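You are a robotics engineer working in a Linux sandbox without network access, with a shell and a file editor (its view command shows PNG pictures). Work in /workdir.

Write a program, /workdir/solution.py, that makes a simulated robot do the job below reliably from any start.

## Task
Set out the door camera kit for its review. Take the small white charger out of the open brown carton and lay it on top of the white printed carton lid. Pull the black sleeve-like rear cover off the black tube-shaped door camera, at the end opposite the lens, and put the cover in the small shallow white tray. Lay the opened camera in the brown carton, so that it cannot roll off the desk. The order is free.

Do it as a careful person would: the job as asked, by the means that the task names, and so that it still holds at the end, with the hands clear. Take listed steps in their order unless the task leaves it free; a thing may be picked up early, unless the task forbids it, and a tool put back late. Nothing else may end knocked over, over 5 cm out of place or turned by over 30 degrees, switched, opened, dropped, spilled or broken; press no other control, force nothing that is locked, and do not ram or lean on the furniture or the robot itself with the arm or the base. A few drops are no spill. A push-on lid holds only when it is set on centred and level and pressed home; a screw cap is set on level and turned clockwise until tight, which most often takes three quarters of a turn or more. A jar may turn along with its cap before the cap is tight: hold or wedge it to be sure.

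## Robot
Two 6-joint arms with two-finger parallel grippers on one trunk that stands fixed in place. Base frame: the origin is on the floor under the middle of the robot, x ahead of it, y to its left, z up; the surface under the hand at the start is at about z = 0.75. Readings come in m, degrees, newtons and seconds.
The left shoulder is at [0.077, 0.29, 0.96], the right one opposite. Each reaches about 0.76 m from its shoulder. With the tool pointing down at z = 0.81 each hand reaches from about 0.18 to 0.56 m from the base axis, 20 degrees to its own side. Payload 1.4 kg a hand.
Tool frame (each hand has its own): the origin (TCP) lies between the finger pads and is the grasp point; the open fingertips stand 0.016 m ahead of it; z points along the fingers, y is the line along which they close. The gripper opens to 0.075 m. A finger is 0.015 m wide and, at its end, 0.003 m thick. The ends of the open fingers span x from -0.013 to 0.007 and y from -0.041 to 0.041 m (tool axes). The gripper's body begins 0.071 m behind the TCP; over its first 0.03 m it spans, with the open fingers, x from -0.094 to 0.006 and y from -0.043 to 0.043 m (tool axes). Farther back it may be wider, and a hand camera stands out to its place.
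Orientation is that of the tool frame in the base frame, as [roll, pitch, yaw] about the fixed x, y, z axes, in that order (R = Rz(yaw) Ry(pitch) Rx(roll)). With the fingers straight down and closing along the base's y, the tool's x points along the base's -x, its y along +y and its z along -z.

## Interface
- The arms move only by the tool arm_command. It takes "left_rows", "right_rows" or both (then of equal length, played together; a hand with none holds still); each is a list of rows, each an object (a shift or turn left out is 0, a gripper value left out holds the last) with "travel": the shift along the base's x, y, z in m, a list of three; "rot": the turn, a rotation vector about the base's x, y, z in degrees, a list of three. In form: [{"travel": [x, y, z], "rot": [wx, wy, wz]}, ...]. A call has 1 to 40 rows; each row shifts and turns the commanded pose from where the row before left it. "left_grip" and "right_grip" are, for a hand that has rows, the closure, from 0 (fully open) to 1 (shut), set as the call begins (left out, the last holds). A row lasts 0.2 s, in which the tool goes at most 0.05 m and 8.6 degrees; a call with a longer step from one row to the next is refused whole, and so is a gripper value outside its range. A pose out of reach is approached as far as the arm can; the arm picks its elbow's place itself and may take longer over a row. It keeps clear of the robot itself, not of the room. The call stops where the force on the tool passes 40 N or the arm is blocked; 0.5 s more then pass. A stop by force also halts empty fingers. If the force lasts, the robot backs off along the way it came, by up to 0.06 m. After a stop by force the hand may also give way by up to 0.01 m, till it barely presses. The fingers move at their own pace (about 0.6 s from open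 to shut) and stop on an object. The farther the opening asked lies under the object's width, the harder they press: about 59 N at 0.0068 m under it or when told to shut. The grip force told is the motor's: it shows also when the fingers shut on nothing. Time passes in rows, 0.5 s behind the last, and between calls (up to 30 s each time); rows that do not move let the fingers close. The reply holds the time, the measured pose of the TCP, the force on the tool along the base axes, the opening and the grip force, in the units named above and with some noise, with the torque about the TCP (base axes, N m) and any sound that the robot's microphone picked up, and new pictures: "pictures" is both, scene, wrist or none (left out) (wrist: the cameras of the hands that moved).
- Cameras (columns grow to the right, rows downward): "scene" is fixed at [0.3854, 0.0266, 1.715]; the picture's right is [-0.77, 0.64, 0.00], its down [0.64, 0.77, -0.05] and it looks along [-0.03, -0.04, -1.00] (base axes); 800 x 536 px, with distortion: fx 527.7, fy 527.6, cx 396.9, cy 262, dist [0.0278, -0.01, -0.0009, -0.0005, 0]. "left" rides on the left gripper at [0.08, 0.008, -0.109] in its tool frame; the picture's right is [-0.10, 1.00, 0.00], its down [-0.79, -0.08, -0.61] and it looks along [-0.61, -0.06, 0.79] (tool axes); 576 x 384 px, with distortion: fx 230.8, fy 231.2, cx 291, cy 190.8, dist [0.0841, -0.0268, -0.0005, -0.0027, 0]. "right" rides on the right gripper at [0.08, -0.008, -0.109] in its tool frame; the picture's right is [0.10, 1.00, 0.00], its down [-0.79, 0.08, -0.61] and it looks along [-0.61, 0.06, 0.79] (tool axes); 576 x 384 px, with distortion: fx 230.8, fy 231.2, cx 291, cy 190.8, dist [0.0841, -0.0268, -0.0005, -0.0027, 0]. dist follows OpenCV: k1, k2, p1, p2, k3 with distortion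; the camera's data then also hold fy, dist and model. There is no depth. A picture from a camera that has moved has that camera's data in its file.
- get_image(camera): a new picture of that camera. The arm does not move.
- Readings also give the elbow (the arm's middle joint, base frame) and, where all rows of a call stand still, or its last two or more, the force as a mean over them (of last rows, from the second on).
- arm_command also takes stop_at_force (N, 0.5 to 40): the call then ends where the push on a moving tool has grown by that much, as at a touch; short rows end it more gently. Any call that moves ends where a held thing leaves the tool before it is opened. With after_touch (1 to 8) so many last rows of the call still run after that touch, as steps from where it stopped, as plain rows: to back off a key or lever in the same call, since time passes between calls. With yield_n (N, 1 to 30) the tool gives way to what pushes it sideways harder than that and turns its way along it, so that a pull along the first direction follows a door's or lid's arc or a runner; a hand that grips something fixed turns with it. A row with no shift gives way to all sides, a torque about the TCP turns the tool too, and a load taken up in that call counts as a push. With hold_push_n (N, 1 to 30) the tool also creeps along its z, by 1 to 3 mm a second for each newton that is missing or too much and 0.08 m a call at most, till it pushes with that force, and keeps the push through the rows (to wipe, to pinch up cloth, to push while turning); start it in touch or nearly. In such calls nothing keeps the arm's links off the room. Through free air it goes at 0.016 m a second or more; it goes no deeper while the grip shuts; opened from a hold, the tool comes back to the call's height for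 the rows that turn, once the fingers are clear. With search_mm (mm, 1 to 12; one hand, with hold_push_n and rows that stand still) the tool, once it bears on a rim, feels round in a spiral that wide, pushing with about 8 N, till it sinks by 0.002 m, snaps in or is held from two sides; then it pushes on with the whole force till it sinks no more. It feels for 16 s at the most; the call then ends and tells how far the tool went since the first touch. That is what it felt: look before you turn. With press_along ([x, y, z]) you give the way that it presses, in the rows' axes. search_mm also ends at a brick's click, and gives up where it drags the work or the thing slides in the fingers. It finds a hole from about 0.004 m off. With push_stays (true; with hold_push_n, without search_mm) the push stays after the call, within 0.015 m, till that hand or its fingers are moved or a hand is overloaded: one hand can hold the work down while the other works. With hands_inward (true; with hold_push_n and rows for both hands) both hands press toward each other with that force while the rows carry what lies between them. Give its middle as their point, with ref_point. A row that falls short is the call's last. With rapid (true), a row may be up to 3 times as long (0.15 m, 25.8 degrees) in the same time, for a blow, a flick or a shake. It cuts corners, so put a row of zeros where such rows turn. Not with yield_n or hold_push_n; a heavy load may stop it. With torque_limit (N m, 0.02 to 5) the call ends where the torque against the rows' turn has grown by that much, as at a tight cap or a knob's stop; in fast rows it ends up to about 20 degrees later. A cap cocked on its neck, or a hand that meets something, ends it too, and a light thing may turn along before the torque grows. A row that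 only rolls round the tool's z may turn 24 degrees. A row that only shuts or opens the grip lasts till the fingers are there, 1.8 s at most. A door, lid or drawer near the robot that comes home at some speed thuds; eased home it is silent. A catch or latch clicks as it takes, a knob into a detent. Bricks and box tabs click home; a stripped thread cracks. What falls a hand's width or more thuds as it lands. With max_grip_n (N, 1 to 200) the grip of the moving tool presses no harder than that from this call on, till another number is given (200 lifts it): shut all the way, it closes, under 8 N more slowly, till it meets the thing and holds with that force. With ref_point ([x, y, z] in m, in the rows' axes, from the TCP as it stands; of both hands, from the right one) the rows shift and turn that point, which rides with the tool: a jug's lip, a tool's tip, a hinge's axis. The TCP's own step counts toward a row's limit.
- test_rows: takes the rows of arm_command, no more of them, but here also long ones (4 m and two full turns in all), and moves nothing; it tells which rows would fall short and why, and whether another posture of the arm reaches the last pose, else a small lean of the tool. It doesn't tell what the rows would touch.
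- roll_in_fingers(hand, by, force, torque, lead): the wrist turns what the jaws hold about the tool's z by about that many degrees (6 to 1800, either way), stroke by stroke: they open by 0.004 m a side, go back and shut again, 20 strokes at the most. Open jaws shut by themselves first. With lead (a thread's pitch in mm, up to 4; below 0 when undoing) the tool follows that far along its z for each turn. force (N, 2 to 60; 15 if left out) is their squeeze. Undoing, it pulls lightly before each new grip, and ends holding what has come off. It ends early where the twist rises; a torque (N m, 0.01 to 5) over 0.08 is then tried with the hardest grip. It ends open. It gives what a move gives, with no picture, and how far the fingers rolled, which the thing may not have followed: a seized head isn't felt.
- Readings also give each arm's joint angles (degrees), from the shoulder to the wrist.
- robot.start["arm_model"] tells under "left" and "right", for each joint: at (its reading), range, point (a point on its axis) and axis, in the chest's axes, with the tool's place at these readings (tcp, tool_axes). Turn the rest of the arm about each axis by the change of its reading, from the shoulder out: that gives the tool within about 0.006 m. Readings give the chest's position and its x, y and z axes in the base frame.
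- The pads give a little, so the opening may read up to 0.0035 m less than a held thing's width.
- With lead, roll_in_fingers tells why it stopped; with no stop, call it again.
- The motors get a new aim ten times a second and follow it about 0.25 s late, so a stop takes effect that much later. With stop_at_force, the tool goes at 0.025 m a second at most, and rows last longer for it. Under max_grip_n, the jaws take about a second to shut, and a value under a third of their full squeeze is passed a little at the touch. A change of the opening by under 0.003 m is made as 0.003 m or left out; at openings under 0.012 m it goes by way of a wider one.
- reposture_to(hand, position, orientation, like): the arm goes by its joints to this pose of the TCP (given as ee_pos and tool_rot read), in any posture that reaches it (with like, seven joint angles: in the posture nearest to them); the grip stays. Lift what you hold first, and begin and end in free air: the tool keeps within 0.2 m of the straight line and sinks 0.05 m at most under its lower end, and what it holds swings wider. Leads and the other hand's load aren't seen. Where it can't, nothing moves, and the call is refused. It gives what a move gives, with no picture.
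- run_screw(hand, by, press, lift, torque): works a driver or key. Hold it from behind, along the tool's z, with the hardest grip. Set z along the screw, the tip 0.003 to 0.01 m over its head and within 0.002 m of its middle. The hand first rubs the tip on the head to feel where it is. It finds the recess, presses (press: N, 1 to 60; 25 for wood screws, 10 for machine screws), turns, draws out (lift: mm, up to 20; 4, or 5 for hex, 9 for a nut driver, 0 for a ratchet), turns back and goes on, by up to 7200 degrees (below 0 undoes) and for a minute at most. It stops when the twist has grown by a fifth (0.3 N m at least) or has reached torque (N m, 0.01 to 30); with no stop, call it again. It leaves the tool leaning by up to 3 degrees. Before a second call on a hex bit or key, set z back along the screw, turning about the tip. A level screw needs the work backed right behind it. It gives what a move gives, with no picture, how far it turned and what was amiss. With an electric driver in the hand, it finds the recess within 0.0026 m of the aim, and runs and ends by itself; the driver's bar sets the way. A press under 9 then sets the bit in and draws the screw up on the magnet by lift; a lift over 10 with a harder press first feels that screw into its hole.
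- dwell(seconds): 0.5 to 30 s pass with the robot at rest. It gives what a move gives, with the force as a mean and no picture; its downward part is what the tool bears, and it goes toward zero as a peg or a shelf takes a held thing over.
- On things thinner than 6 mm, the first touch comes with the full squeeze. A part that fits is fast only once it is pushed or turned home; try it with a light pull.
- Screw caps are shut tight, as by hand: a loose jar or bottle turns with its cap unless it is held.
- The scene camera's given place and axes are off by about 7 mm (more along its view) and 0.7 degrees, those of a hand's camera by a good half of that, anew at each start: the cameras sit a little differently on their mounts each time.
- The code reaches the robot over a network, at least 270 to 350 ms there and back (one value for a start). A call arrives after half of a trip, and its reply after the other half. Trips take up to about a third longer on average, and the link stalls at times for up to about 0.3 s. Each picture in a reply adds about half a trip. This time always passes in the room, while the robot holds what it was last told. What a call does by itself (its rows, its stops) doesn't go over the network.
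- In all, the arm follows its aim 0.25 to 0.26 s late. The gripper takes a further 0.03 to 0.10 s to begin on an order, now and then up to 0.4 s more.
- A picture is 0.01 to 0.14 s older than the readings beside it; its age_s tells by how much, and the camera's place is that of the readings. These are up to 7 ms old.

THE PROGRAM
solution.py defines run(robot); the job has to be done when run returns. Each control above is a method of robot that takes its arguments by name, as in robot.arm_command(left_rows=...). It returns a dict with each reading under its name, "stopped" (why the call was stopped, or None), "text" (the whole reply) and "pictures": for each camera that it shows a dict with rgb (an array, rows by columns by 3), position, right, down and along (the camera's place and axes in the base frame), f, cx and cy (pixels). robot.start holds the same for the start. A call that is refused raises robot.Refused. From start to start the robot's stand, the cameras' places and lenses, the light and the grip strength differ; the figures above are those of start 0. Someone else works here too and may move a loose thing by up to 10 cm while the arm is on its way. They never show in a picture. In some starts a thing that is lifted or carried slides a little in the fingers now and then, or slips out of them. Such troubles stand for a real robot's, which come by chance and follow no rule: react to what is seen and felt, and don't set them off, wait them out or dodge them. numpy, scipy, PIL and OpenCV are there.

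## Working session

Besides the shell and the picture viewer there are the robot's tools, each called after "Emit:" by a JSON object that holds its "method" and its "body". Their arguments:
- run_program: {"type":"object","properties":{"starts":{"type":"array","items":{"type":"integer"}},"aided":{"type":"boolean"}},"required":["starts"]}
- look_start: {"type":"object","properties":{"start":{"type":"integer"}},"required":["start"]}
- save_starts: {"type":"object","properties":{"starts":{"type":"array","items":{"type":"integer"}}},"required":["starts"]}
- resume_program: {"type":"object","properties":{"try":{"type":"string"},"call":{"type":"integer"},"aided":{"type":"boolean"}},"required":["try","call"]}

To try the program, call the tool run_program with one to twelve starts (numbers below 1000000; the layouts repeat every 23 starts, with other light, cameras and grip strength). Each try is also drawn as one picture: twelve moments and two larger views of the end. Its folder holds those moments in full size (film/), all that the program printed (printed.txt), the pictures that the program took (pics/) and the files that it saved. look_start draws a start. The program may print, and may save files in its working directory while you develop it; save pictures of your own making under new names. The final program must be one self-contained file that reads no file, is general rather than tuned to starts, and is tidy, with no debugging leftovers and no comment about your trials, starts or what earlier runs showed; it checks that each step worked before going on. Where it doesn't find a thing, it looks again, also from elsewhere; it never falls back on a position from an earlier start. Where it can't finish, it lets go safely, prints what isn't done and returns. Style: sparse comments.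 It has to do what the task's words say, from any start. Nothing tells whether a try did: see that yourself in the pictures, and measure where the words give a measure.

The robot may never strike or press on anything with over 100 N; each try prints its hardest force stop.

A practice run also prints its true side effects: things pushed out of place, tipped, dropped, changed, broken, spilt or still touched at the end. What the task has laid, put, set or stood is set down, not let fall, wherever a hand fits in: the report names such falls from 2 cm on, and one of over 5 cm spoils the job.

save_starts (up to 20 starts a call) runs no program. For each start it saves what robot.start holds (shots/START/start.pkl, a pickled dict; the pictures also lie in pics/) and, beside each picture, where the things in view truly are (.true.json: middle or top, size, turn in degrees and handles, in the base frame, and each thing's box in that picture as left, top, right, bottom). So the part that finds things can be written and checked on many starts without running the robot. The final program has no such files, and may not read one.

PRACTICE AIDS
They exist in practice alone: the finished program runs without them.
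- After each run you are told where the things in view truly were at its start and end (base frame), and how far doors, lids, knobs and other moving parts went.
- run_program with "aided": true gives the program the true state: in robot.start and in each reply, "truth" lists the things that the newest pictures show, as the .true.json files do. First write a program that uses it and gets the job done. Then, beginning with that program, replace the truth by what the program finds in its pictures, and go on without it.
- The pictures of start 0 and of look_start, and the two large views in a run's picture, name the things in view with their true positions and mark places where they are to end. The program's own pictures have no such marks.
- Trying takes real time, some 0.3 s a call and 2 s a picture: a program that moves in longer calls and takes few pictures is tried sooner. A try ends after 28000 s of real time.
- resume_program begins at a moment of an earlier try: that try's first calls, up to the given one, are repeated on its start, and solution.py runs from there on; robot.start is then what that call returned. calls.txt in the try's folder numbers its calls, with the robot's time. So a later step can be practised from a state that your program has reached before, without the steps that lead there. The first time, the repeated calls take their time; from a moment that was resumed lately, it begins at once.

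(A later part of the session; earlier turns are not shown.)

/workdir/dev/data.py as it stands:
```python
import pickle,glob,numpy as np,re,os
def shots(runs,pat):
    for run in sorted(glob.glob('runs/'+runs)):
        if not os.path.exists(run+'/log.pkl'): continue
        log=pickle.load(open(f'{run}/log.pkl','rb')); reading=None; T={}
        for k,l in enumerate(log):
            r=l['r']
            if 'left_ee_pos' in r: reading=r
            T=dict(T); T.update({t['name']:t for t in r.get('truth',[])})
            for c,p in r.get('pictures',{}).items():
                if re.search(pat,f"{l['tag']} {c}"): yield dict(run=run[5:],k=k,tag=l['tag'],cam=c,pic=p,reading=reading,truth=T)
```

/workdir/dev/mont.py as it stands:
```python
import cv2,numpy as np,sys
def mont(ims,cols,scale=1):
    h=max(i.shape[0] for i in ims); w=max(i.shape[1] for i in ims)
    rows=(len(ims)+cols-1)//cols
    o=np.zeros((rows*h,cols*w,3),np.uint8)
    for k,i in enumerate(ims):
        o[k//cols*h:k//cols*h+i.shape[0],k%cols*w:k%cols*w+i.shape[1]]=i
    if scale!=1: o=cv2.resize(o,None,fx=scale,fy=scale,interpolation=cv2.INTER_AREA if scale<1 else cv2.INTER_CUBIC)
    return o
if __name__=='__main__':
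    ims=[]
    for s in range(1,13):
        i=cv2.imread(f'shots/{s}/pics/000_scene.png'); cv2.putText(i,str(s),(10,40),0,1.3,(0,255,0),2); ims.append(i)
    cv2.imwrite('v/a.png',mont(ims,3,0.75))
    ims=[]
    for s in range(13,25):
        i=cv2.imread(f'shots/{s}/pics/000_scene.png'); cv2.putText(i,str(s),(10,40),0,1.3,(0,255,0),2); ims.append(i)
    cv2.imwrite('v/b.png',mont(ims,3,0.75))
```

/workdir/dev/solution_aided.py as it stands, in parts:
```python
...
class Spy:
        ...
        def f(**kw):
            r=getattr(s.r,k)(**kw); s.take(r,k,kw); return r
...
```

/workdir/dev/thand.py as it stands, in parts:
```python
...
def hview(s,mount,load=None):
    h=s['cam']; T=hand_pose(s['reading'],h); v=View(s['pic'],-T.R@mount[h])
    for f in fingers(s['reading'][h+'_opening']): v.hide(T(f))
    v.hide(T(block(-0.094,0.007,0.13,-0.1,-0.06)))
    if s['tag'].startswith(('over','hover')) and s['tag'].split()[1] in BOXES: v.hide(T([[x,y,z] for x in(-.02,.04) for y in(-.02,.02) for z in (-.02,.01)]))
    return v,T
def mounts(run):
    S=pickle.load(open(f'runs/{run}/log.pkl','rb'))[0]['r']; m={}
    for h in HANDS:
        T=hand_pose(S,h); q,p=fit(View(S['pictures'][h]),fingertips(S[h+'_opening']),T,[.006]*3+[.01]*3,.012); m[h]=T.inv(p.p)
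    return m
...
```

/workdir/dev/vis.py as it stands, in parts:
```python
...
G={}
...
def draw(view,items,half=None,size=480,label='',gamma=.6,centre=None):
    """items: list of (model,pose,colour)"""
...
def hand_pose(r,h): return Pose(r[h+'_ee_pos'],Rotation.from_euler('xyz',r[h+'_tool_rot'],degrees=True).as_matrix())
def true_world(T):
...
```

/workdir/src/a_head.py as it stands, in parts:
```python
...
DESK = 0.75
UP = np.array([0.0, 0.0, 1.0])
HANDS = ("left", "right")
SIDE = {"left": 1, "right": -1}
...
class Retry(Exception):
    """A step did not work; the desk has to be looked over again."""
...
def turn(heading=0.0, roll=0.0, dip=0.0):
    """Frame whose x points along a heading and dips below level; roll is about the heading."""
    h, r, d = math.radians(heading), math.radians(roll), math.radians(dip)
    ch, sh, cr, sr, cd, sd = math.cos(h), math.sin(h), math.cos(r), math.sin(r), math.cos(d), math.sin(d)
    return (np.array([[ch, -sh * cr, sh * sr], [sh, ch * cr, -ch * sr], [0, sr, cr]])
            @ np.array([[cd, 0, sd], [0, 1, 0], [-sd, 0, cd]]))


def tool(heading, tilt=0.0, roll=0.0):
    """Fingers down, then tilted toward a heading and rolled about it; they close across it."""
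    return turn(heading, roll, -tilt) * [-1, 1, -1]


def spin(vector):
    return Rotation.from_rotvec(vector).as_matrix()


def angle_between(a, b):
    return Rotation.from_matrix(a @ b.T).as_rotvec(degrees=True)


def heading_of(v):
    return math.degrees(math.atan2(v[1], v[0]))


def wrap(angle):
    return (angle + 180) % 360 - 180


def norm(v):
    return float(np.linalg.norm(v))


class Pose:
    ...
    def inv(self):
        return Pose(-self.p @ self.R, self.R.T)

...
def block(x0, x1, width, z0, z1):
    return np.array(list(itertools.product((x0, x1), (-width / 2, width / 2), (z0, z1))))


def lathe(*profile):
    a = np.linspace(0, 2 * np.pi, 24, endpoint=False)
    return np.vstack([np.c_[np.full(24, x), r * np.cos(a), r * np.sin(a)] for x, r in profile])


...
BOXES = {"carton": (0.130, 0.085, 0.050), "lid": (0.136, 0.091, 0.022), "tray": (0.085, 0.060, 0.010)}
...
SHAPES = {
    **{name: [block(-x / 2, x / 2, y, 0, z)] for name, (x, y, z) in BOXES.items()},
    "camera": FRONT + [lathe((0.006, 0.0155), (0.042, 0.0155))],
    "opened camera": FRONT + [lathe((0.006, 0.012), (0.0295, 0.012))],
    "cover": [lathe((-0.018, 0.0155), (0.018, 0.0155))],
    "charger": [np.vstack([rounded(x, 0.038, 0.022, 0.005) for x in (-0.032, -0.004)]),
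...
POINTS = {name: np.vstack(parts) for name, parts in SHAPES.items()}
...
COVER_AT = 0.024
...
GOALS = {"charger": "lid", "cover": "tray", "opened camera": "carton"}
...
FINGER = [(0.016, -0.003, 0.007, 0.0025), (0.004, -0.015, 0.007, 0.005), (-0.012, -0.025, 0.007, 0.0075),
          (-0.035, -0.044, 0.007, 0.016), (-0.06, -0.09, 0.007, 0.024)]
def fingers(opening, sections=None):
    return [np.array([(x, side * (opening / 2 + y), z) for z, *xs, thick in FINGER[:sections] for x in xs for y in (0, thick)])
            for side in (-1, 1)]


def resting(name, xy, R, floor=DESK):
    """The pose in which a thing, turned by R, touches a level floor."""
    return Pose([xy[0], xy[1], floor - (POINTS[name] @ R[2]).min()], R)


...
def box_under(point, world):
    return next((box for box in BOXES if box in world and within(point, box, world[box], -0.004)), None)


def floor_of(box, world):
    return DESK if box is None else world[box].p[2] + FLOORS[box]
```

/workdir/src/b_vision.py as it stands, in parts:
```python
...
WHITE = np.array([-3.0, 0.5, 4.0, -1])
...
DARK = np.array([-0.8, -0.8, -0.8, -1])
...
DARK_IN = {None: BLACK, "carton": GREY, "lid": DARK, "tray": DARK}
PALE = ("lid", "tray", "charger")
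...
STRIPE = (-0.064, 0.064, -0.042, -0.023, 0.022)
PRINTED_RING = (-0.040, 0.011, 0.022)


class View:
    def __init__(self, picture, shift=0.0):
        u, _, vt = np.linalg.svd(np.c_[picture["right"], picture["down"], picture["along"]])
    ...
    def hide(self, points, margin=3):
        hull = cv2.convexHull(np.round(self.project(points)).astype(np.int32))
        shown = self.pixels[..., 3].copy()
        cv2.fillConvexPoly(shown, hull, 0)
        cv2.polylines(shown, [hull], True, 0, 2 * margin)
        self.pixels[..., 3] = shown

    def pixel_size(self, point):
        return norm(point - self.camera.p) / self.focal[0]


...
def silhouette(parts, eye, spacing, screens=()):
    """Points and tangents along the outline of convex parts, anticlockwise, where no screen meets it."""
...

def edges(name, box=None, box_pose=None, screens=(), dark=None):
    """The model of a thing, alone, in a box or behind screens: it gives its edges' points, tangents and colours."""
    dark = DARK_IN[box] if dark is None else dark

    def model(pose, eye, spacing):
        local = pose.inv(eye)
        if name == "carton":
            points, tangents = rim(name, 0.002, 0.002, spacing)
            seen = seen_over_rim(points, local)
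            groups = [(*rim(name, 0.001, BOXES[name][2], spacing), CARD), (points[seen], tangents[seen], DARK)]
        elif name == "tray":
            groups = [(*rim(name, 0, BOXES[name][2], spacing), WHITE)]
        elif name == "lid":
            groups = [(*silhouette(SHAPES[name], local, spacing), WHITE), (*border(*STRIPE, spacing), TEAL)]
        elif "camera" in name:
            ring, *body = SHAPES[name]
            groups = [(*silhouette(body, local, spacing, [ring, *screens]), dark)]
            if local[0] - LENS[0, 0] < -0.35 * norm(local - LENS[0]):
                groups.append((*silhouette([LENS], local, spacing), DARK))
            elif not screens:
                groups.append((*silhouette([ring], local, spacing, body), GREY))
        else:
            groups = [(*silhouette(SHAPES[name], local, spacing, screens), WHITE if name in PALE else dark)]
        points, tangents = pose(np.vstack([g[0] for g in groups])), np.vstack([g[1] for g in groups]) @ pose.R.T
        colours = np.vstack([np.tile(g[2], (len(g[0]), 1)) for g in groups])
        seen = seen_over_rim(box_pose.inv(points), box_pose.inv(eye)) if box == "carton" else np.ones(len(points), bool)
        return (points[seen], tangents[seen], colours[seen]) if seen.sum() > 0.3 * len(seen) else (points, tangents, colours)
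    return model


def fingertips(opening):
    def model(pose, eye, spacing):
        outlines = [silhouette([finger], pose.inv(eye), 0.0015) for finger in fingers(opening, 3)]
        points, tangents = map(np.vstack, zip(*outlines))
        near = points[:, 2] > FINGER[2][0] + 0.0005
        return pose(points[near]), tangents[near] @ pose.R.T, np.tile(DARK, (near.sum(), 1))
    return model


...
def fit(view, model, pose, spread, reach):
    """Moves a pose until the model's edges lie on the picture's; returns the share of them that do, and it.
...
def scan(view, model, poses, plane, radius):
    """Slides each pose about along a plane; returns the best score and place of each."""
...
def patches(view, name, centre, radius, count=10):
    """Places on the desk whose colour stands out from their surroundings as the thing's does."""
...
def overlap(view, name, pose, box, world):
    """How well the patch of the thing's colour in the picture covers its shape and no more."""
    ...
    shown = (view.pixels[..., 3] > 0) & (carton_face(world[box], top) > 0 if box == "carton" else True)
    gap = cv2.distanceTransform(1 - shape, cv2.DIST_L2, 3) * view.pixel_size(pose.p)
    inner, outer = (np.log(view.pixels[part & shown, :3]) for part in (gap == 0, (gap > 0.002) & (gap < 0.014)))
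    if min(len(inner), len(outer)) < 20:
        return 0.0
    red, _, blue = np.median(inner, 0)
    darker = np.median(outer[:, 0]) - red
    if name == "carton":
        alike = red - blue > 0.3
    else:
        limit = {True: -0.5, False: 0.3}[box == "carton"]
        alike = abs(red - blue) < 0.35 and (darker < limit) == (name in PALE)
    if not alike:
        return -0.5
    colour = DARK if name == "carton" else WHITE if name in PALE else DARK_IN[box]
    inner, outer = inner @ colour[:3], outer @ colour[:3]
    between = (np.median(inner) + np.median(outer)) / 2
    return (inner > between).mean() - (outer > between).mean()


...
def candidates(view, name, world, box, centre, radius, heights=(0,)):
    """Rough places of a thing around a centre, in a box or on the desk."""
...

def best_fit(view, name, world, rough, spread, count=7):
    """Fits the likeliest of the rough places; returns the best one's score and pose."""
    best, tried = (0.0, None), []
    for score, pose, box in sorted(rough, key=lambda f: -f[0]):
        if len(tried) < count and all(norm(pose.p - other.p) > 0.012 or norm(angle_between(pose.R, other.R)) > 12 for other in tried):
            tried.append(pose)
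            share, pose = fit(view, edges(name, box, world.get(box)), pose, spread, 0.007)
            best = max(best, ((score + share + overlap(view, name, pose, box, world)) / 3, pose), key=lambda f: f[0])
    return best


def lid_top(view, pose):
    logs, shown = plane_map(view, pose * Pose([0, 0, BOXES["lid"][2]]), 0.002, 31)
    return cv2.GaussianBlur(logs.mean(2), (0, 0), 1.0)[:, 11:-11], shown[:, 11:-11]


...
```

```bash
cd /workdir && cp src/c_motion.py dev/c_motion_old.py && cat > src/c_motion.py <<'EOF'


# ---------------------------------------------------------------- reach and room

JOINT_RANGE = np.array([[-148, 173], [-88, 118], [20, 175], [-88, 88], [2, 178], [-118, 118]])
FULL_OPENING = 0.075
PAD = np.array([-0.004, 0, 0.003])
GRIPPER = block(-0.094, 0.007, 0.09, -0.1, -0.06)
HAND_CAMERA = block(0.072, 0.104, 0.045, -0.135, -0.1)
FINGER_POINTS = np.array([(x, y, z) for z in np.arange(0.016, -0.06, -0.008)
                          for back, thick in [[np.interp(-z, [-s[0] for s in FINGER], [s[k] for s in FINGER]) for k in (1, 3)]]
                          for x in np.linspace(back, 0.007, 4) for y in (0, thick)])
HOLD_AT = {"charger": -0.016, "cover": 0.0, "camera": -0.020, "opened camera": -0.020}
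TOO_HARD = 30


class Load:
    """A thing between the fingers, which centre it and turn it square to themselves."""

    def __init__(self, name, pose, hand_pose):
        grip = hand_pose.inv * pose
        axis = max((1, 2), key=lambda k: abs(grip.R[1, k]))
        square = spin(np.cross(grip.R[:, axis] * np.sign(grip.R[1, axis]), [0, 1, 0]))
        self.name, self.grip = name, Pose(grip.p * [1, 0, 1], square @ grip.R)
        self.width = {"charger": 0.0375 if axis == 1 else 0.0215, "cover": 0.030}.get(name, 0.0235)

    @property
    def points(self):
        return self.grip(POINTS[self.name])

    @property
    def tilt(self):
        """How far the fingers lean toward the thing's rear end when it is level."""
        return math.degrees(math.atan2(self.grip.R[2, 0], -self.grip.R[0, 0]))


def shoulder(hand):
    return np.array([0.06, 0.3 * SIDE[hand], 0.96])


def bearing(hand, point):
    return heading_of(point - shoulder(hand))


def reach_margin(hand, pose):
    """Degrees left to the nearest joint limit in this pose of the tool; below 0 if out of reach."""
    upper, fore = 0.264, 0.2522
    wrist = pose([-0.044, 0, -0.1663]) - shoulder(hand)
    azimuth = heading_of(wrist)
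    m = turn(-azimuth) @ pose.R
    pitch = math.atan2(-m[2, 2], m[0, 2])
    out = math.hypot(wrist[0], wrist[1]) - 0.02 - 0.074 * math.cos(pitch)
    high = wrist[2] + 0.074 * math.sin(pitch)
    c = (out * out + high * high - upper ** 2 - fore ** 2) / (2 * upper * fore)
    if abs(c) >= 1:
        return -20 - 100 * (abs(c) - 1)
    bend = math.acos(c)
    lift = math.atan2(out, high) - math.atan2(fore * math.sin(bend), upper + fore * math.cos(bend))
    q = np.degrees([0, lift, bend, pitch - lift - bend, math.asin(np.clip(m[1, 2], -1, 1)),
                    math.atan2(m[1, 0], m[1, 1])]) + [-SIDE[hand] * azimuth, 0, 13.8, 76.2, 90, 0]
    return min((q - JOINT_RANGE[:, 0]).min(), (JOINT_RANGE[:, 1] - q).min())


def within_reach(hand, pose):
    """The pose, drawn in toward the shoulder where that brings it within reach."""
    inward = -turn(bearing(hand, pose.p))[:, 0]
    return next((pose + d * inward for d in np.arange(0, 0.1, 0.005) if reach_margin(hand, pose + d * inward) > 3), pose)


def hand_points(opening):
    return np.vstack([(FINGER_POINTS + [0, opening / 2, 0]) * [1, side, 1] for side in (-1, 1)] + [GRIPPER, HAND_CAMERA])


def obstacles(world, box=None):
    """Upright slabs (pose, half sizes, top) for the known things; the box to be reached into is hollow."""
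    slabs = []
    for name, pose in world.items():
        frame = Pose(pose.p, turn(pose.heading))
        points = frame.inv(pose(POINTS[name]))
        low, high = points.min(0), points.max(0)
        middle, (x, y, _), top = Pose(frame((low + high) / 2), frame.R), (high - low) / 2, pose.p[2] + high[2]
        if name == box != "lid":
            for side in (-1, 1):
                slabs.append((middle * Pose([side * (x + 0.008), 0, 0]), (0.01, y), top))
                slabs.append((middle * Pose([0, side * (y + 0.008), 0]), (x, 0.01), top))
        else:
            slabs.append((middle, (x, y), top))
    return slabs


def gaps(points, slabs):
    least = np.ones(len(points))
    for frame, half, top in slabs:
        beyond = np.c_[np.abs((points - frame.p) @ frame.R[:, :2]) - half, points[:, 2] - top]
        least = np.minimum(least, np.linalg.norm(np.maximum(beyond, 0), axis=1) + np.minimum(beyond.max(1), 0))
    return least


def strain(hand, pose, opening, slabs):
    """What speaks against a pose of the tool: joints near their limits, the hand near other things."""
    margin = min(reach_margin(hand, pose), reach_margin(hand, pose + 0.04 * UP))
    if margin < 0:
        return math.inf
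    local = hand_points(opening)
    points = pose(local)
    lacking = 0.002 + 0.1 * np.linalg.norm(local, axis=1) - np.minimum(gaps(points, slabs), points[:, 2] - DESK)
    return (max(0, 22 - margin) / 8) ** 2 + (max(0, lacking.max()) / 0.004) ** 2


def cheapest(options, further_cost):
    """The best of (cost, option) pairs, with a further cost that is reckoned only where it matters."""
    best = (TOO_HARD, None)
    for cost, option in sorted(options, key=lambda o: o[0]):
        if cost >= best[0]:
            break
        best = min(best, (cost + further_cost(option), option), key=lambda o: o[0])
    return best


def can_pull(hand, load):
    return hand == "left" and load.name == "camera" and 15 < load.tilt < 48


def set_down(hand, load, world, box, spot, heading, span):
    """Cost and pose of the tool for laying a load on a spot, its heading within a span of the given one."""
    floor, options = floor_of(box, world), []
    slabs = obstacles(world, box)
    sides = [slab for slab in slabs if slab[2] > floor + 0.001]
    for swing, tilt, roll in itertools.product(range(-180, 180, 15), range(-12, 61, 4), (0, -8, 8, -16, 16, -26, 26)):
        if abs(wrap(heading + swing - bearing(hand, spot))) < 115:
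            R = tool(heading + swing, tilt, roll)
            axis = R @ load.grip.R[:, 0]
            lean = math.degrees(math.asin(min(1, abs(axis[2])))) / (6 if "camera" in load.name else 24)
            off = abs(wrap(heading_of(axis) - heading))
            off = off if load.name == "camera" else min(off, 180 - off)
            options.append((lean ** 2 + (off / span) ** 2 + (roll / (12 if load.name == "charger" else 20)) ** 2, R))

    def placed(R):
        thing = resting(load.name, spot, R @ load.grip.R, floor)
        lengthwise = POINTS[load.name][:, 0]
        return thing * Pose([-(lengthwise.min() + lengthwise.max()) / 2, 0, 0]) * load.grip.inv

    def further_cost(R):
        pose = placed(R)
        cost = strain(hand, pose, load.width + 0.01, slabs)
        return cost if cost > TOO_HARD else cost + (max(0, 0.008 - gaps(pose(load.points), sides).min()) / 0.003) ** 2

    cost, R = cheapest(options, further_cost)
    if R is None:
        return cost, None
    pose = placed(R)
    return cost, pose + (floor - pose(load.points)[:, 2].min()) * UP


def set_down_in_goal(hand, load, world):
    box = GOALS[load.name]
    span = {"carton": 15, "tray": 40, "lid": 100}[box]
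    return set_down(hand, load, world, box, world[box].p, world[box].heading, span)


def set_down_on_desk(hand, load, world):
    """Lays a load on the bare desk between the boxes, turned for the hand that takes it next."""
    corners = np.array([world[box].p for box in BOXES if box in world])
    shares = np.array(list(itertools.product(range(1, 6), repeat=len(corners))))
    spots = shares @ corners / shares.sum(1, keepdims=True)
    spots = spots[gaps(spots, obstacles(world)) > 0.06]
    taker = "right" if load.name == "cover" else "left"
    for spot in sorted(spots, key=lambda spot: max(norm(spot - shoulder(h)) for h in HANDS))[:12:3]:
        _, pose = set_down(hand, load, world, None, spot, bearing(taker, spot), 50)
        if pose:
            return pose
    return None


def choose_grasp(hand, name, world):
    """Cost and (pose of the tool, opening) of the best grasp, with an eye to where the thing goes next."""
    pose, others = world[name], {other: at for other, at in world.items() if other != name}
    slabs = obstacles(others, box_under(pose.p, world))
    floor = pose(POINTS[name])[:, 2].min()
    if name == "charger":
        headings = heading_of(min(pose.R.T[1:], key=lambda axis: abs(axis[2]))) + np.array([-90, 90])
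    else:
        headings = np.arange(0, 360, 30) if abs(pose.R[2, 0]) > 0.7 else pose.heading + np.array([0, 180])
    options = []
    for heading, tilt, roll, room in itertools.product(headings, range(-10, 51, 5), (0, -6, 6, -13, 13, -22, 22), (0.03, 0.018)):
        if abs(wrap(heading - bearing(hand, pose.p))) < 120:
            R = tool(heading, tilt, roll)
            grasp = Pose(pose([HOLD_AT[name], 0, 0]) - R @ PAD, R)
            opening = Load(name, pose, grasp).width + room
            rise = max(0, floor + 0.004 - grasp(hand_points(opening)[:-16])[:, 2].min())
            wish = (tilt - 30) / 9 if "camera" in name else tilt / 30
            cost = wish ** 2 + (rise / 0.006) ** 2 + (roll / (8 if name == "charger" else 18)) ** 2 + 3 * (room < 0.03)
            cost += strain(hand, grasp + rise * UP, opening, slabs)
            options.append((cost, (grasp + rise * UP, opening)))
    onward = {}

    def further_cost(option):
        load = Load(name, pose, option[0])
        key = round(load.tilt)
        if key not in onward:
            if can_pull(hand, load):
                load.name, others_left = "opened camera", {box: others[box] for box in BOXES}
            else:
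                others_left = others
            onward[key] = set_down_in_goal(hand, load, others_left)[0] if load.name in GOALS else TOO_HARD
        return min(onward[key], 15)

    return cheapest(options, further_cost)


# ---------------------------------------------------------------- the arms

OVER_ALL = DESK + 0.085


class Arms:
    def __init__(self, robot):
        self.robot, self.reading = robot, robot.start
        self.aim = {hand: self.pose(hand) for hand in HANDS}
        self.held = {}
        self.mount_error = {hand: self.calibrate(hand) for hand in HANDS}

    def pose(self, hand):
        R = Rotation.from_euler("xyz", self.reading[hand + "_tool_rot"], degrees=True).as_matrix()
        return Pose(self.reading[hand + "_ee_pos"], R)

    def opening(self, hand):
        return self.reading[hand + "_opening"]

    def calibrate(self, hand):
        """How far from their given place the hand's camera sees the fingertips."""
        pose, view = self.pose(hand), View(self.reading["pictures"][hand])
        share, seen = fit(view, fingertips(self.opening(hand)), pose, [0.006] * 3 + [0.01] * 3, 0.012)
        return pose.inv(seen.p) if share > 0.5 else np.zeros(3)

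    def view(self, camera):
        if camera == "scene":
            return View(self.robot.get_image(camera="scene")["pictures"]["scene"])
        self.play({camera: [self.aim[camera]]}, pictures="wrist")
        pose = self.pose(camera)
        view = View(self.reading["pictures"][camera], -pose.R @ self.mount_error[camera])
        for part in [*fingers(self.opening(camera)), GRIPPER * [1, 1.5, 1]]:
            view.hide(pose(part))
        if camera in self.held:
            load = self.held[camera]
            view.hide(pose(load.grip(np.vstack(SHAPES[load.name]))), 5)
        return view

    def play(self, paths, **options):
        """Runs lists of poses, one row each, and checks that nothing was met or lost."""
        count = max(map(len, paths.values()))
        for first in range(0, count, 40):
            rows = {hand + "_rows": [] for hand in paths}
            for (hand, path), k in itertools.product(paths.items(), range(first, min(count, first + 40))):
                pose, before = path[min(k, len(path) - 1)], self.aim[hand]
                rows[hand + "_rows"].append({"travel": (pose.p - before.p).tolist(),
                                             "rot": angle_between(pose.R, before.R).tolist()})
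                self.aim[hand] = pose
            try:
                self.reading = self.robot.arm_command(**rows, **options)
                stopped = self.reading["stopped"]
            except self.robot.Refused as refusal:
                stopped = str(refusal)
            if stopped:
                self.aim.update({hand: self.pose(hand) for hand in paths})
            lost = [hand for hand in self.held if self.opening(hand) < 0.012]
            if lost:
                raise Retry(" and ".join(f"the {self.held.pop(hand).name} slipped out" for hand in lost))
            if stopped:
                raise Retry(f"the arm was stopped: {stopped}")

    @staticmethod
    def line(start, goal, step=0.015):
        twist = angle_between(goal.R, start.R)
        count = max(1, math.ceil(norm(goal.p - start.p) / step), math.ceil(norm(twist) / 8.2))
        return [Pose(start.p + t * (goal.p - start.p), spin(np.radians(t * twist)) @ start.R)
                for t in np.arange(1, count + 1) / count]

    def raised(self, hand, pose):
        points = np.vstack([hand_points(self.opening(hand)), *([self.held[hand].points] if hand in self.held else [])])
        return pose + max(0, OVER_ALL - pose(points)[:, 2].min()) * UP

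    def route(self, hand, goal):
        """Up, across and down, turning the tool the way round that the wrist allows."""
        def angles(pose):
            h, roll, dip = Rotation.from_matrix(pose.R * [-1, 1, -1]).as_euler("ZXY", degrees=True)
            return np.array([bearing(hand, pose.p) + wrap(h - bearing(hand, pose.p)), -dip, roll])

        if norm(self.aim[hand].p - self.pose(hand).p) > 0.035:
            self.aim[hand] = self.pose(hand)
        start = self.aim[hand]
        a, b = angles(start), angles(goal)
        count = max(1, math.ceil(norm(goal.p - start.p) / 0.03), math.ceil(np.abs(b - a).sum() / 8))
        across_top = [within_reach(hand, self.raised(hand, Pose(start.p + t * (goal.p - start.p), tool(*(a + t * (b - a))))))
                      for t in np.linspace(0, 1, count + 1)]
        path = self.line(start, across_top[0])
        for pose in [*across_top, across_top[-1]]:
            path += self.line(path[-1], pose, 0.04)
        return path + self.line(path[-1], within_reach(hand, goal))

    def travel(self, hand, goal, opening=None):
        options = {} if opening is None else {hand + "_grip": max(0, 1 - opening / FULL_OPENING)}
        self.play({hand: self.route(hand, goal)}, **options)

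    def shift(self, hand, by, step=0.015):
        self.play({hand: self.line(self.aim[hand], self.aim[hand] + by, step)})

    def settle(self, hand, goal, tries=1):
        """Corrects the aim until the soft joints have brought the tool to the goal; returns what is left."""
        for _ in range(tries):
            now, aim = self.pose(hand), self.aim[hand]
            if norm(goal.p - now.p) < 0.002 and norm(angle_between(goal.R, now.R)) < 2 or norm(aim.p - now.p) > 0.035:
                break
            self.play({hand: self.line(aim, Pose(aim.p + goal.p - now.p, goal.R @ now.R.T @ aim.R), 0.008)})
        return norm(goal.p - self.pose(hand).p)

    def jaws(self, hand, opening):
        self.play({hand: [self.aim[hand]] * 3}, **{hand + "_grip": max(0, 1 - opening / FULL_OPENING)})

    def grip(self, hand, load):
        """Shuts the fingers, and keeps them shut only on something as wide as the load."""
        before = self.opening(hand)
        self.jaws(hand, 0)
        width = self.opening(hand)
        if abs(width - load.width) > 0.0032:
            self.jaws(hand, before)
            raise Retry(f"the fingers shut to {width * 1000:.0f} mm, which is not the {load.name}")
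        self.held[hand] = load

    def release(self, hand):
        self.jaws(hand, self.held.pop(hand).width + 0.012)

    def stand_by(self):
        """Takes empty hands out of the scene camera's way, and loaded ones back over the desk."""
        goals = {hand: Pose([0.40, -0.25 if hand == "right" else 0.05, 0.86], tool(-40 * SIDE[hand], 35)) if hand in self.held
                 else Pose([0.24, 0.50 * SIDE[hand], 0.98], tool(45 * SIDE[hand], 10)) for hand in HANDS}
        paths = {hand: self.route(hand, goal) for hand, goal in goals.items() if norm(self.pose(hand).p - goal.p) > 0.035}
        if paths:
            self.play(paths)
EOF
cat > dev/t.py <<'EOF'
from vis import *
import time,json
np.set_printoptions(precision=3,suppress=True)
def ang(p):
    h,r,d=Rotation.from_matrix(p.R*[-1,1,-1]).as_euler('ZXY',degrees=True); return f'h{h:.0f} t{-d:.0f} r{r:.0f} p{p.p}'
for lay in ((0,0),(0,.071),(.035,.106)):
    o=np.array([*lay,0])
    W=dict(carton=Pose([.551,.1,.75],turn(45))+o,lid=Pose([.29,-.106,.75],turn(45))+o,tray=Pose([.587,-.134,.75],turn(45))+o,
      charger=Pose([.539,.111,.779],turn(-45,0,59))+o,camera=Pose([.467,-.018,.767],turn(43.5,0,-3))+o)
    for n in ('charger','camera'):
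        for h in HANDS:
            t=time.time(); c,g=choose_grasp(h,n,W); print(lay,n,h,round(c,1),g and (ang(g[0]),g[1]),f'{time.time()-t:.1f}s')
            if g:
                L=Load(n,W[n],g[0]); O={k:v for k,v in W.items() if k!=n}
                if can_pull(h,L): L.name='opened camera'; O.pop('charger')
                if L.name in GOALS:
                    c,p=set_down_in_goal(h,L,O); print('    place',round(c,1),p and ang(p),p and round(reach_margin(h,p)))
                p=set_down_on_desk(h,L,O); print('    desk',p and ang(p))
    C=Pose([0,0,0]); L=Load('cover',C*Pose([COVER_AT,0,0]),Pose([.033,0,0],tool(180,68)))
    c,p=set_down_in_goal('right',L,{b:W[b] for b in BOXES}); print('cover',round(c,1),ang(p),reach_margin('right',p))
EOF
python3 dev/t.py
```

```text
(0, 0) charger left 1.6 ('h-45 t10 r0 p[0.53  0.12  0.795]', 0.0675) 0.4s
    place 1.1 h-135 t44 r0 p[ 0.304 -0.092  0.793] 32
    desk None
(0, 0) charger right 30 None 0.1s
(0, 0) camera left 1.2 ('h43 t30 r0 p[ 0.449 -0.035  0.771]', 0.0535) 0.2s
    place 0.0 h45 t28 r0 p[0.545 0.094 0.774] 34
    desk h-44 t28 r0 p[ 0.404 -0.035  0.772]
(0, 0) camera right 15.7 ('h43 t30 r0 p[ 0.449 -0.035  0.771]', 0.0535) 0.1s
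    desk h-44 t28 r0 p[ 0.4   -0.03   0.772]
cover 0.9 h45 t48 r0 p[ 0.581 -0.14   0.775] 63.86610083039784
(0, 0.071) charger left 1.4 ('h-45 t5 r0 p[0.53  0.191 0.795]', 0.0675) 0.4s
    place 1.0 h-135 t40 r0 p[ 0.304 -0.021  0.793] 25
    desk None
(0, 0.071) charger right 30 None 0.1s
(0, 0.071) camera left 0.8 ('h43 t30 r0 p[0.449 0.036 0.771]', 0.0535) 0.2s
    place 0.0 h45 t28 r0 p[0.545 0.165 0.774] 47
    desk h-39 t28 r0 p[0.425 0.003 0.772]
(0, 0.071) camera right 15.7 ('h43 t30 r0 p[0.449 0.036 0.771]', 0.0535) 0.1s
    desk h-39 t28 r0 p[0.42  0.007 0.772]
cover 0.9 h45 t48 r0 p[ 0.581 -0.069  0.775] 65.84785592382934
(0.035, 0.106) charger left 2.1 ('h-45 t10 r0 p[0.565 0.226 0.795]', 0.0675) 0.5s
    place 1.1 h-120 t44 r-0 p[0.335 0.017 0.793] 33
    desk None
(0.035, 0.106) charger right 30 None 0.1s
(0.035, 0.106) camera left 0.8 ('h43 t30 r0 p[0.484 0.071 0.771]', 0.0535) 0.2s
    place 0.0 h45 t28 r0 p[0.58  0.2   0.774] 41
    desk h-35 t28 r0 p[0.463 0.014 0.772]
(0.035, 0.106) camera right 15.7 ('h43 t30 r0 p[0.484 0.071 0.771]', 0.0535) 0.1s
    desk h-35 t28 r0 p[0.458 0.018 0.772]
cover 0.9 h45 t48 r0 p[ 0.616 -0.034  0.775] 49.839361701258696
```

```bash
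cd /workdir && python3 - <<'EOF'
import re
p='src/c_motion.py'; s=open(p).read()
s=s.replace("lacking = 0.002 + 0.1 * np.linalg.norm(local, axis=1)","lacking = 0.15 * np.linalg.norm(local, axis=1)")
open(p,'w').write(s)
p='src/b_vision.py'; s=open(p).read()
a=s.index('def best_fit'); b=s.index('def lid_top')
s=s[:a]+'''def alike(a, b, shift, degrees):
    return norm(a.p - b.p) < shift and norm(angle_between(a.R, b.R)) < degrees


def best_fit(view, name, world, rough, spread):
    """Fits the likeliest of the rough places, favouring the one known; returns the best one's score and pose."""
    def favour(pose):
        return 0.06 * (name in world and alike(pose, world[name], 0.035, 25))

    best, tried = (0.0, None), []
    for score, pose, box in sorted(rough, key=lambda f: -f[0] - 2 * favour(f[1])):
        if len(tried) < 8 and not any(alike(pose, other, 0.012, 12) for other in tried):
            tried.append(pose)
            share, pose = fit(view, edges(name, box, world.get(box)), pose, spread, 0.007)
            best = max(best, ((score + share + overlap(view, name, pose, box, world)) / 3 + favour(pose), pose), key=lambda f: f[0])
    return best


def search(view, name, world, centre, radius, ruled_out=()):
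    """The pose of a thing within a radius of a centre, on the desk or in a box; None if it isn't seen."""
    from_afar = view.pixel_size(np.r_[centre[:2], DESK]) > 0.0015
    spread, heights = (FAR_SPREAD, (0,)) if from_afar else (NEAR_SPREAD, (-0.012, 0, 0.012))
    rough = []
    for spot in patches(view, name, centre, radius) if radius > 0.04 else [centre]:
        rough += candidates(view, name, world, None, spot, 0.04, heights)[:4 if radius > 0.04 else None]
    for box in BOXES if name not in BOXES else ():
        if box in world and norm((world[box].p - centre)[:2]) < radius + 0.04 and (name != "charger" or box == "carton"):
            rough += candidates(view, name, world, box, world[box].p, 0.06)
    rough = [f for f in rough if all(norm((f[1].p - place)[:2]) > 0.03 for place in ruled_out)]
    score, pose = best_fit(view, name, world, rough, spread)
    return pose if score > LEAST_SCORE[name] + (0.15 if radius <= 0.04 else 0) else None


def track(view, model, pose, radius):
    """Finds a thing again that is known to lie near a pose; None if it doesn't."""
    ray = view.camera.p - pose.p
    facing = turn(heading_of(ray), 0, -math.degrees(math.asin(ray[2] / norm(ray))))[:, [1, 2, 0]]
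    rough = []
    for depth in (-0.01, 0, 0.01):
        middle = pose.p + depth * facing[:, 2]
        rough += scan(view, model, [Pose(middle, turn(h) @ pose.R) for h in (-8, 0, 8)], Pose(middle, facing), radius)
    starts = [pose] + [start for _, start in sorted(rough, key=lambda f: -f[0])[:3]]
    share, seen = max((fit(view, model, start, NEAR_SPREAD, 0.007) for start in starts), key=lambda f: f[0])
    return seen if share > 0.5 else None


'''+s[b:]
s=s.replace('''PRINTED_RING = (-0.040, 0.011, 0.022)
''','''PRINTED_RING = (-0.040, 0.011, 0.022)
FAR_SPREAD = (0.01, 0.01, 0.001, 0.01, 0.01, 8)
NEAR_SPREAD = (0.015, 0.015, 0.008, 3, 3, 8)
LEAST_SCORE = {"lid": 0.62, "carton": 0.42, "tray": 0.58, "charger": 0.66, "camera": 0.55, "opened camera": 0.45, "cover": 0.5}
''')
s=s.replace('''    alike = red - blue > 0.3''','''    toned = red - blue > 0.3''').replace("        alike = abs(red - blue)","        toned = abs(red - blue)").replace("    if not alike:\n","    if not toned:\n")
open(p,'w').write(s)
EOF
cat > dev/t.py <<'EOF'
from vis import *
from data import shots
from mont import mont
from thand import mounts,hview
import sys,time
np.set_printoptions(precision=3,suppress=True)
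ims=[]; last=None
F=G['fit']; rec=[]
def f2(*a): r=F(*a); rec.append(r[0]); return r
G['fit']=f2
for s in shots('00[56]*',sys.argv[1]):
    if s['run']!=last: M=mounts(s['run']); last=s['run']
    v,T=hview(s,M); L=hand_pose(s['reading'],'left')
    C=L*Pose([-.017,0,.006],tool(0,28)).inv
    scr=[C.inv(L(x)) for x in (*fingers(0.023),GRIPPER,HAND_CAMERA)]
    m=edges('camera',screens=scr,dark=DARK); rec.clear(); t=time.time()
    p=track(v,m,C,0.035)
    w=true_world(s['truth']); tc=w['cover'].p if 'cover' in w else np.zeros(3)
    print(s['run'],s['tag'],np.round(rec,2),p and C.R.T@(p([COVER_AT,0,0])-C([COVER_AT,0,0]))*1000//1,p and C.R.T@(p([COVER_AT,0,0])-tc)*1000//1,p and angle_between(p.R,C.R)//1,f'{time.time()-t:.1f}')
    ims.append(draw(v,[(m,C,(0,0,255))]+([(m,p,(0,255,0))] if p else []),size=310,half=65,label=f'{s["run"][9:]} {max(rec):.2f}'))
cv2.imwrite('v/a.png',mont(ims,6))
EOF
python3 dev/t.py '(cover far|at cover) right'
```

```text
005_start1 cover far [0.64 0.63 0.77 0.68] [-19.  -5.  -3.] [ 2. -1.  0.] [ 0.  0. -1.] 0.1
005_start1 at cover [0.51 0.73 0.72 0.55] [-7. -4. -3.] [17. -2.  0.] [ 0. -1.  3.] 0.1
006_start10 cover far [0.76 0.77 0.68 0.8 ] [-1. -2. -5.] [  2.   2. -14.] [-2.  0.  2.] 0.1
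006_start10 at cover [0.85 0.86 0.85 0.85] [-6. -4. -4.] [ -3.  -2. -13.] [-5.  1.  0.] 0.1
006_start12 cover far [0.43 0.62 0.56 0.87] [-18.  -3.  -8.] [-1. -1.  0.] [ 0. -1.  3.] 0.1
006_start12 at cover [0.81 0.81 0.8  0.8 ] [-3. -2. -5.] [18. -2.  3.] [-1. -1.  4.] 0.1
006_start19 cover far [0.34 0.62 0.65 0.62] [  9.   3. -14.] [23.  5. -9.] [-2.  0.  1.] 0.1
006_start19 at cover [0.47 0.78 0.79 0.76] [ -9.   2. -15.] [ 6.  3. -9.] [ 0. -1.  0.] 0.1
006_start2 cover far [0.46 0.98 0.98 0.99] [-12.   3. -12.] [ -7.   4. -10.] [ 1. -1.  1.] 0.1
006_start2 at cover [0.68 0.94 0.94 0.95] [-13.   4. -11.] [-8.  5. -9.] [ 1. -1.  0.] 0.1
006_start24 cover far [0.6  0.78 0.79 0.66] [-20.  -4.  -2.] [1. 0. 1.] [ 0.  0. -3.] 0.1
006_start24 at cover [0.65 0.71 0.7  0.71] [-1. -2. -4.] [23.  0. -1.] [0. 0. 0.] 0.1
006_start3 cover far [0.81 0.69 0.86 0.44] [-7. -3. 13.] [18. -2. 22.] [-1. -1.  3.] 0.1
006_start3 at cover [0.61 0.79 0.75 0.75] [10. -4. 11.] [38. -5. 21.] [0. 0. 4.] 0.1
006_start4 cover far [0.88 0.89 0.88 0.89] [ 1. -1. -1.] [ 6.  2. -4.] [-1.  0.  1.] 0.1
006_start4 at cover [0.88 0.89 0.88 0.89] [-9. -4.  2.] [-5.  0.  0.] [-2.  0.  0.] 0.1
006_start5 cover far [0.45 0.79 0.77 0.51] [-15.  -1. -13.] [ -2.   0. -10.] [-1.  0.  1.] 0.1
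006_start5 at cover [0.58 0.74 0.73 0.73] [ -3.   1. -12.] [12.  1. -9.] [ 0. -1.  3.] 0.1
006_start6 cover far [0.93 0.95 0.94 0.92] [-10.  -4.   4.] [-7. -1.  2.] [-1.  0.  0.] 0.1
006_start6 at cover [0.97 0.98 0.97 0.99] [-12.  -5.   5.] [-9. -2.  4.] [-1.  0.  0.] 0.1
```

View /workdir/v/a.png

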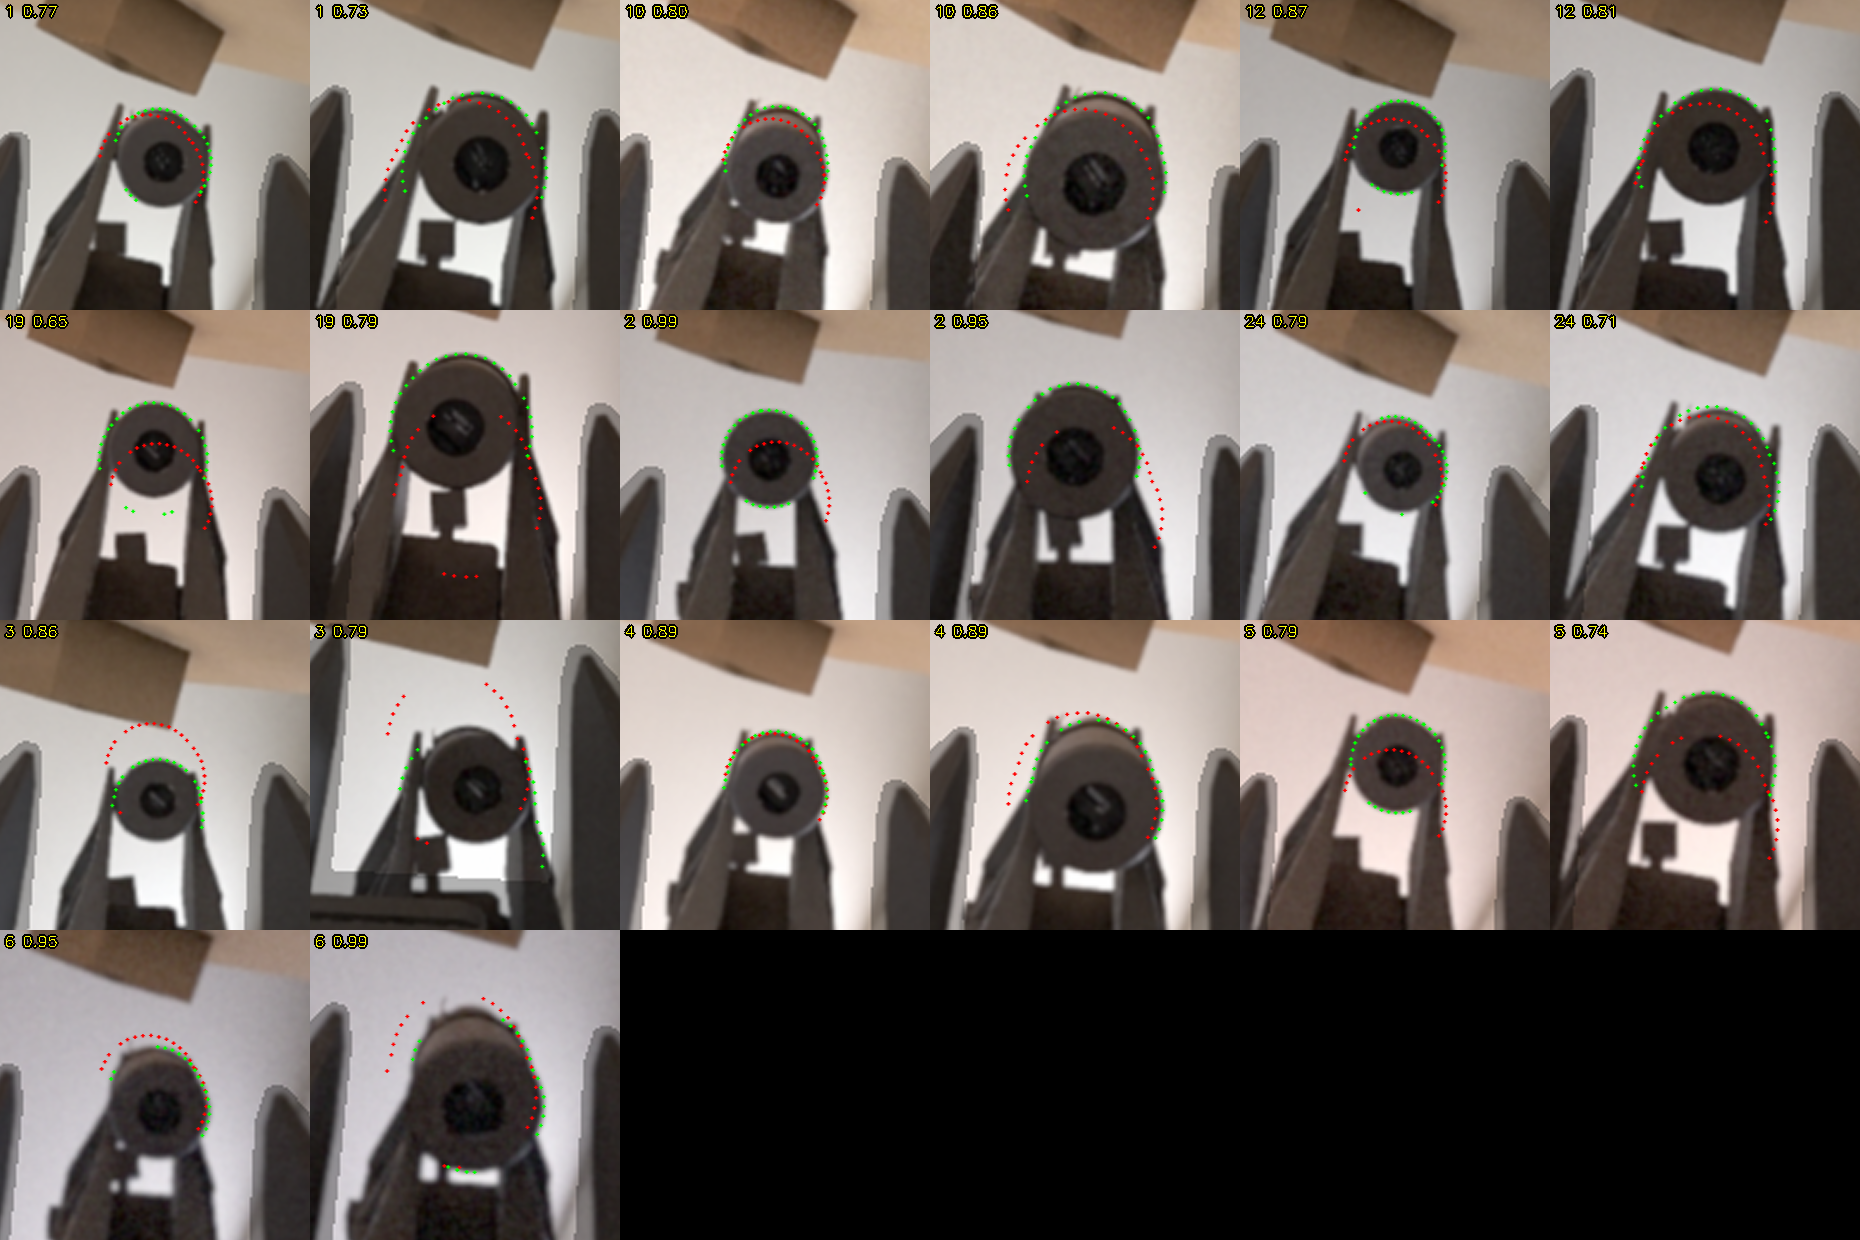

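```bash
cd /workdir && python3 - <<'EOF'
p='src/b_vision.py'; s=open(p).read()
s=s.replace('''def edges(name, box=None, box_pose=None, screens=(), dark=None):
    """The model of a thing, alone, in a box or behind screens: it gives its edges' points, tangents and colours."""
    dark = DARK_IN[box] if dark is None else dark

    def model''','''def edges(name, box=None, box_pose=None):
    """The model of a thing on the desk or in a box: it gives its edges' points, tangents and colours."""
    def model''')
s=s.replace("[(*silhouette(body, local, spacing, [ring, *screens]), dark)]","[(*silhouette(body, local, spacing, [ring]), DARK_IN[box])]")
s=s.replace("            elif not screens:\n","            else:\n")
s=s.replace("[(*silhouette(SHAPES[name], local, spacing, screens), WHITE if name in PALE else dark)]","[(*silhouette(SHAPES[name], local, spacing), WHITE if name in PALE else DARK_IN[box])]")
s=s.replace('''def fingertips(opening):''','''def rear_end(pose, eye, spacing):
    """The model of the cover seen end-on: a dark disc round a darker hole."""
    outlines = [silhouette([lathe((0.018, radius))], pose.inv(eye), radius / 6) for radius in (0.0155, 0.0069)]
    points, tangents = map(np.vstack, zip(*outlines))
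    return pose(points), tangents @ pose.R.T, np.tile(DARK, (len(points), 1))


def fingertips(opening):''')
open(p,'w').write(s)
s=open('dev/t.py').read()
s=s.replace("m=edges('camera',screens=scr,dark=DARK);","m=rear_end; C=C*Pose([COVER_AT,0,0]);").replace("p([COVER_AT,0,0])","p.p").replace("C([COVER_AT,0,0])","C.p")
open('dev/tcover.py','w').write(s)
EOF
python3 dev/tcover.py '(cover far|at cover) right'
```

```text
005_start1 cover far [0.33 0.84 0.86 0.83] [-19.  -2.  -4.] [ 2.  1. -1.] [-1.  0. -9.] 0.1
005_start1 at cover [0.43 0.82 0.82 0.81] [-23.  -3.  -4.] [ 1. -2. -1.] [-1. -1. -6.] 0.1
006_start10 cover far [0.84 0.83 0.85 0.82] [-7. -5.  0.] [ -4.  -1. -10.] [-1. -1.  8.] 0.1
006_start10 at cover [0.88 0.88 0.9  0.88] [-4. -1. -3.] [ -1.   1. -12.] [-1.  0. -8.] 0.1
006_start12 cover far [0.44 0.86 0.86 0.86] [-18.  -4.  -8.] [ 0. -2.  0.] [0. 0. 8.] 0.1
006_start12 at cover [0.44 0.86 0.87 0.86] [-24.  -3.  -7.] [-3. -3.  1.] [-1.  0.  0.] 0.1
006_start19 cover far [0.19 0.82 0.83 0.83] [-16.   5. -16.] [ -3.   7. -12.] [-1.  0. -9.] 0.1
006_start19 at cover [0.35 0.83 0.38 0.84] [-21.   3. -15.] [-6.  5. -9.] [-1.  0. -1.] 0.1
006_start2 cover far [0.41 0.93 0.94 0.93] [-12.   2. -12.] [ -7.   2. -10.] [-1. -1.  7.] 0.1
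006_start2 at cover [0.43 0.89 0.82 0.88] [-10.   7. -13.] [ -4.   8. -10.] [  0.  -1. -11.] 0.1
006_start24 cover far [0.88 0.88 0.87 0.87] [-21.  -4.  -2.] [0. 0. 0.] [-1.  0. -3.] 0.1
006_start24 at cover [0.45 0.86 0.87 0.85] [-24.  -4.  -3.] [-1. -1. -1.] [-1.  0. -6.] 0.1
006_start3 cover far [0.31 0.86 0.84 0.84] [-25.  -3.   9.] [-1. -1. 18.] [-1.  0. -2.] 0.1
006_start3 at cover [0.53 0.41 0.88 0.44] [-32.  -7.  11.] [-5. -7. 21.] [ 0.  0. -7.] 0.1
006_start4 cover far [0.85 0.86 0.85 0.86] [-9.  1. -1.] [-4.  4. -4.] [-1.  0. -8.] 0.1
006_start4 at cover [0.85 0.87 0.86 0.84] [-9. -2.  2.] [-5.  2.  0.] [-1.  0. -7.] 0.1
006_start5 cover far [0.42 0.84 0.84 0.83] [-15.   0. -14.] [ -2.   1. -10.] [-1. -1. -1.] 0.1
006_start5 at cover [0.28 0.81 0.79 0.81] [-17.  -1. -13.] [-2.  0. -9.] [-1.  0. -1.] 0.1
006_start6 cover far [0.78 0.78 0.77 0.79] [-6. -1.  2.] [-2.  2.  1.] [-1. -1. -7.] 0.1
006_start6 at cover [0.86 0.84 0.85 0.84] [-9. -3.  4.] [-6.  0.  2.] [-1.  0. -3.] 0.1
```

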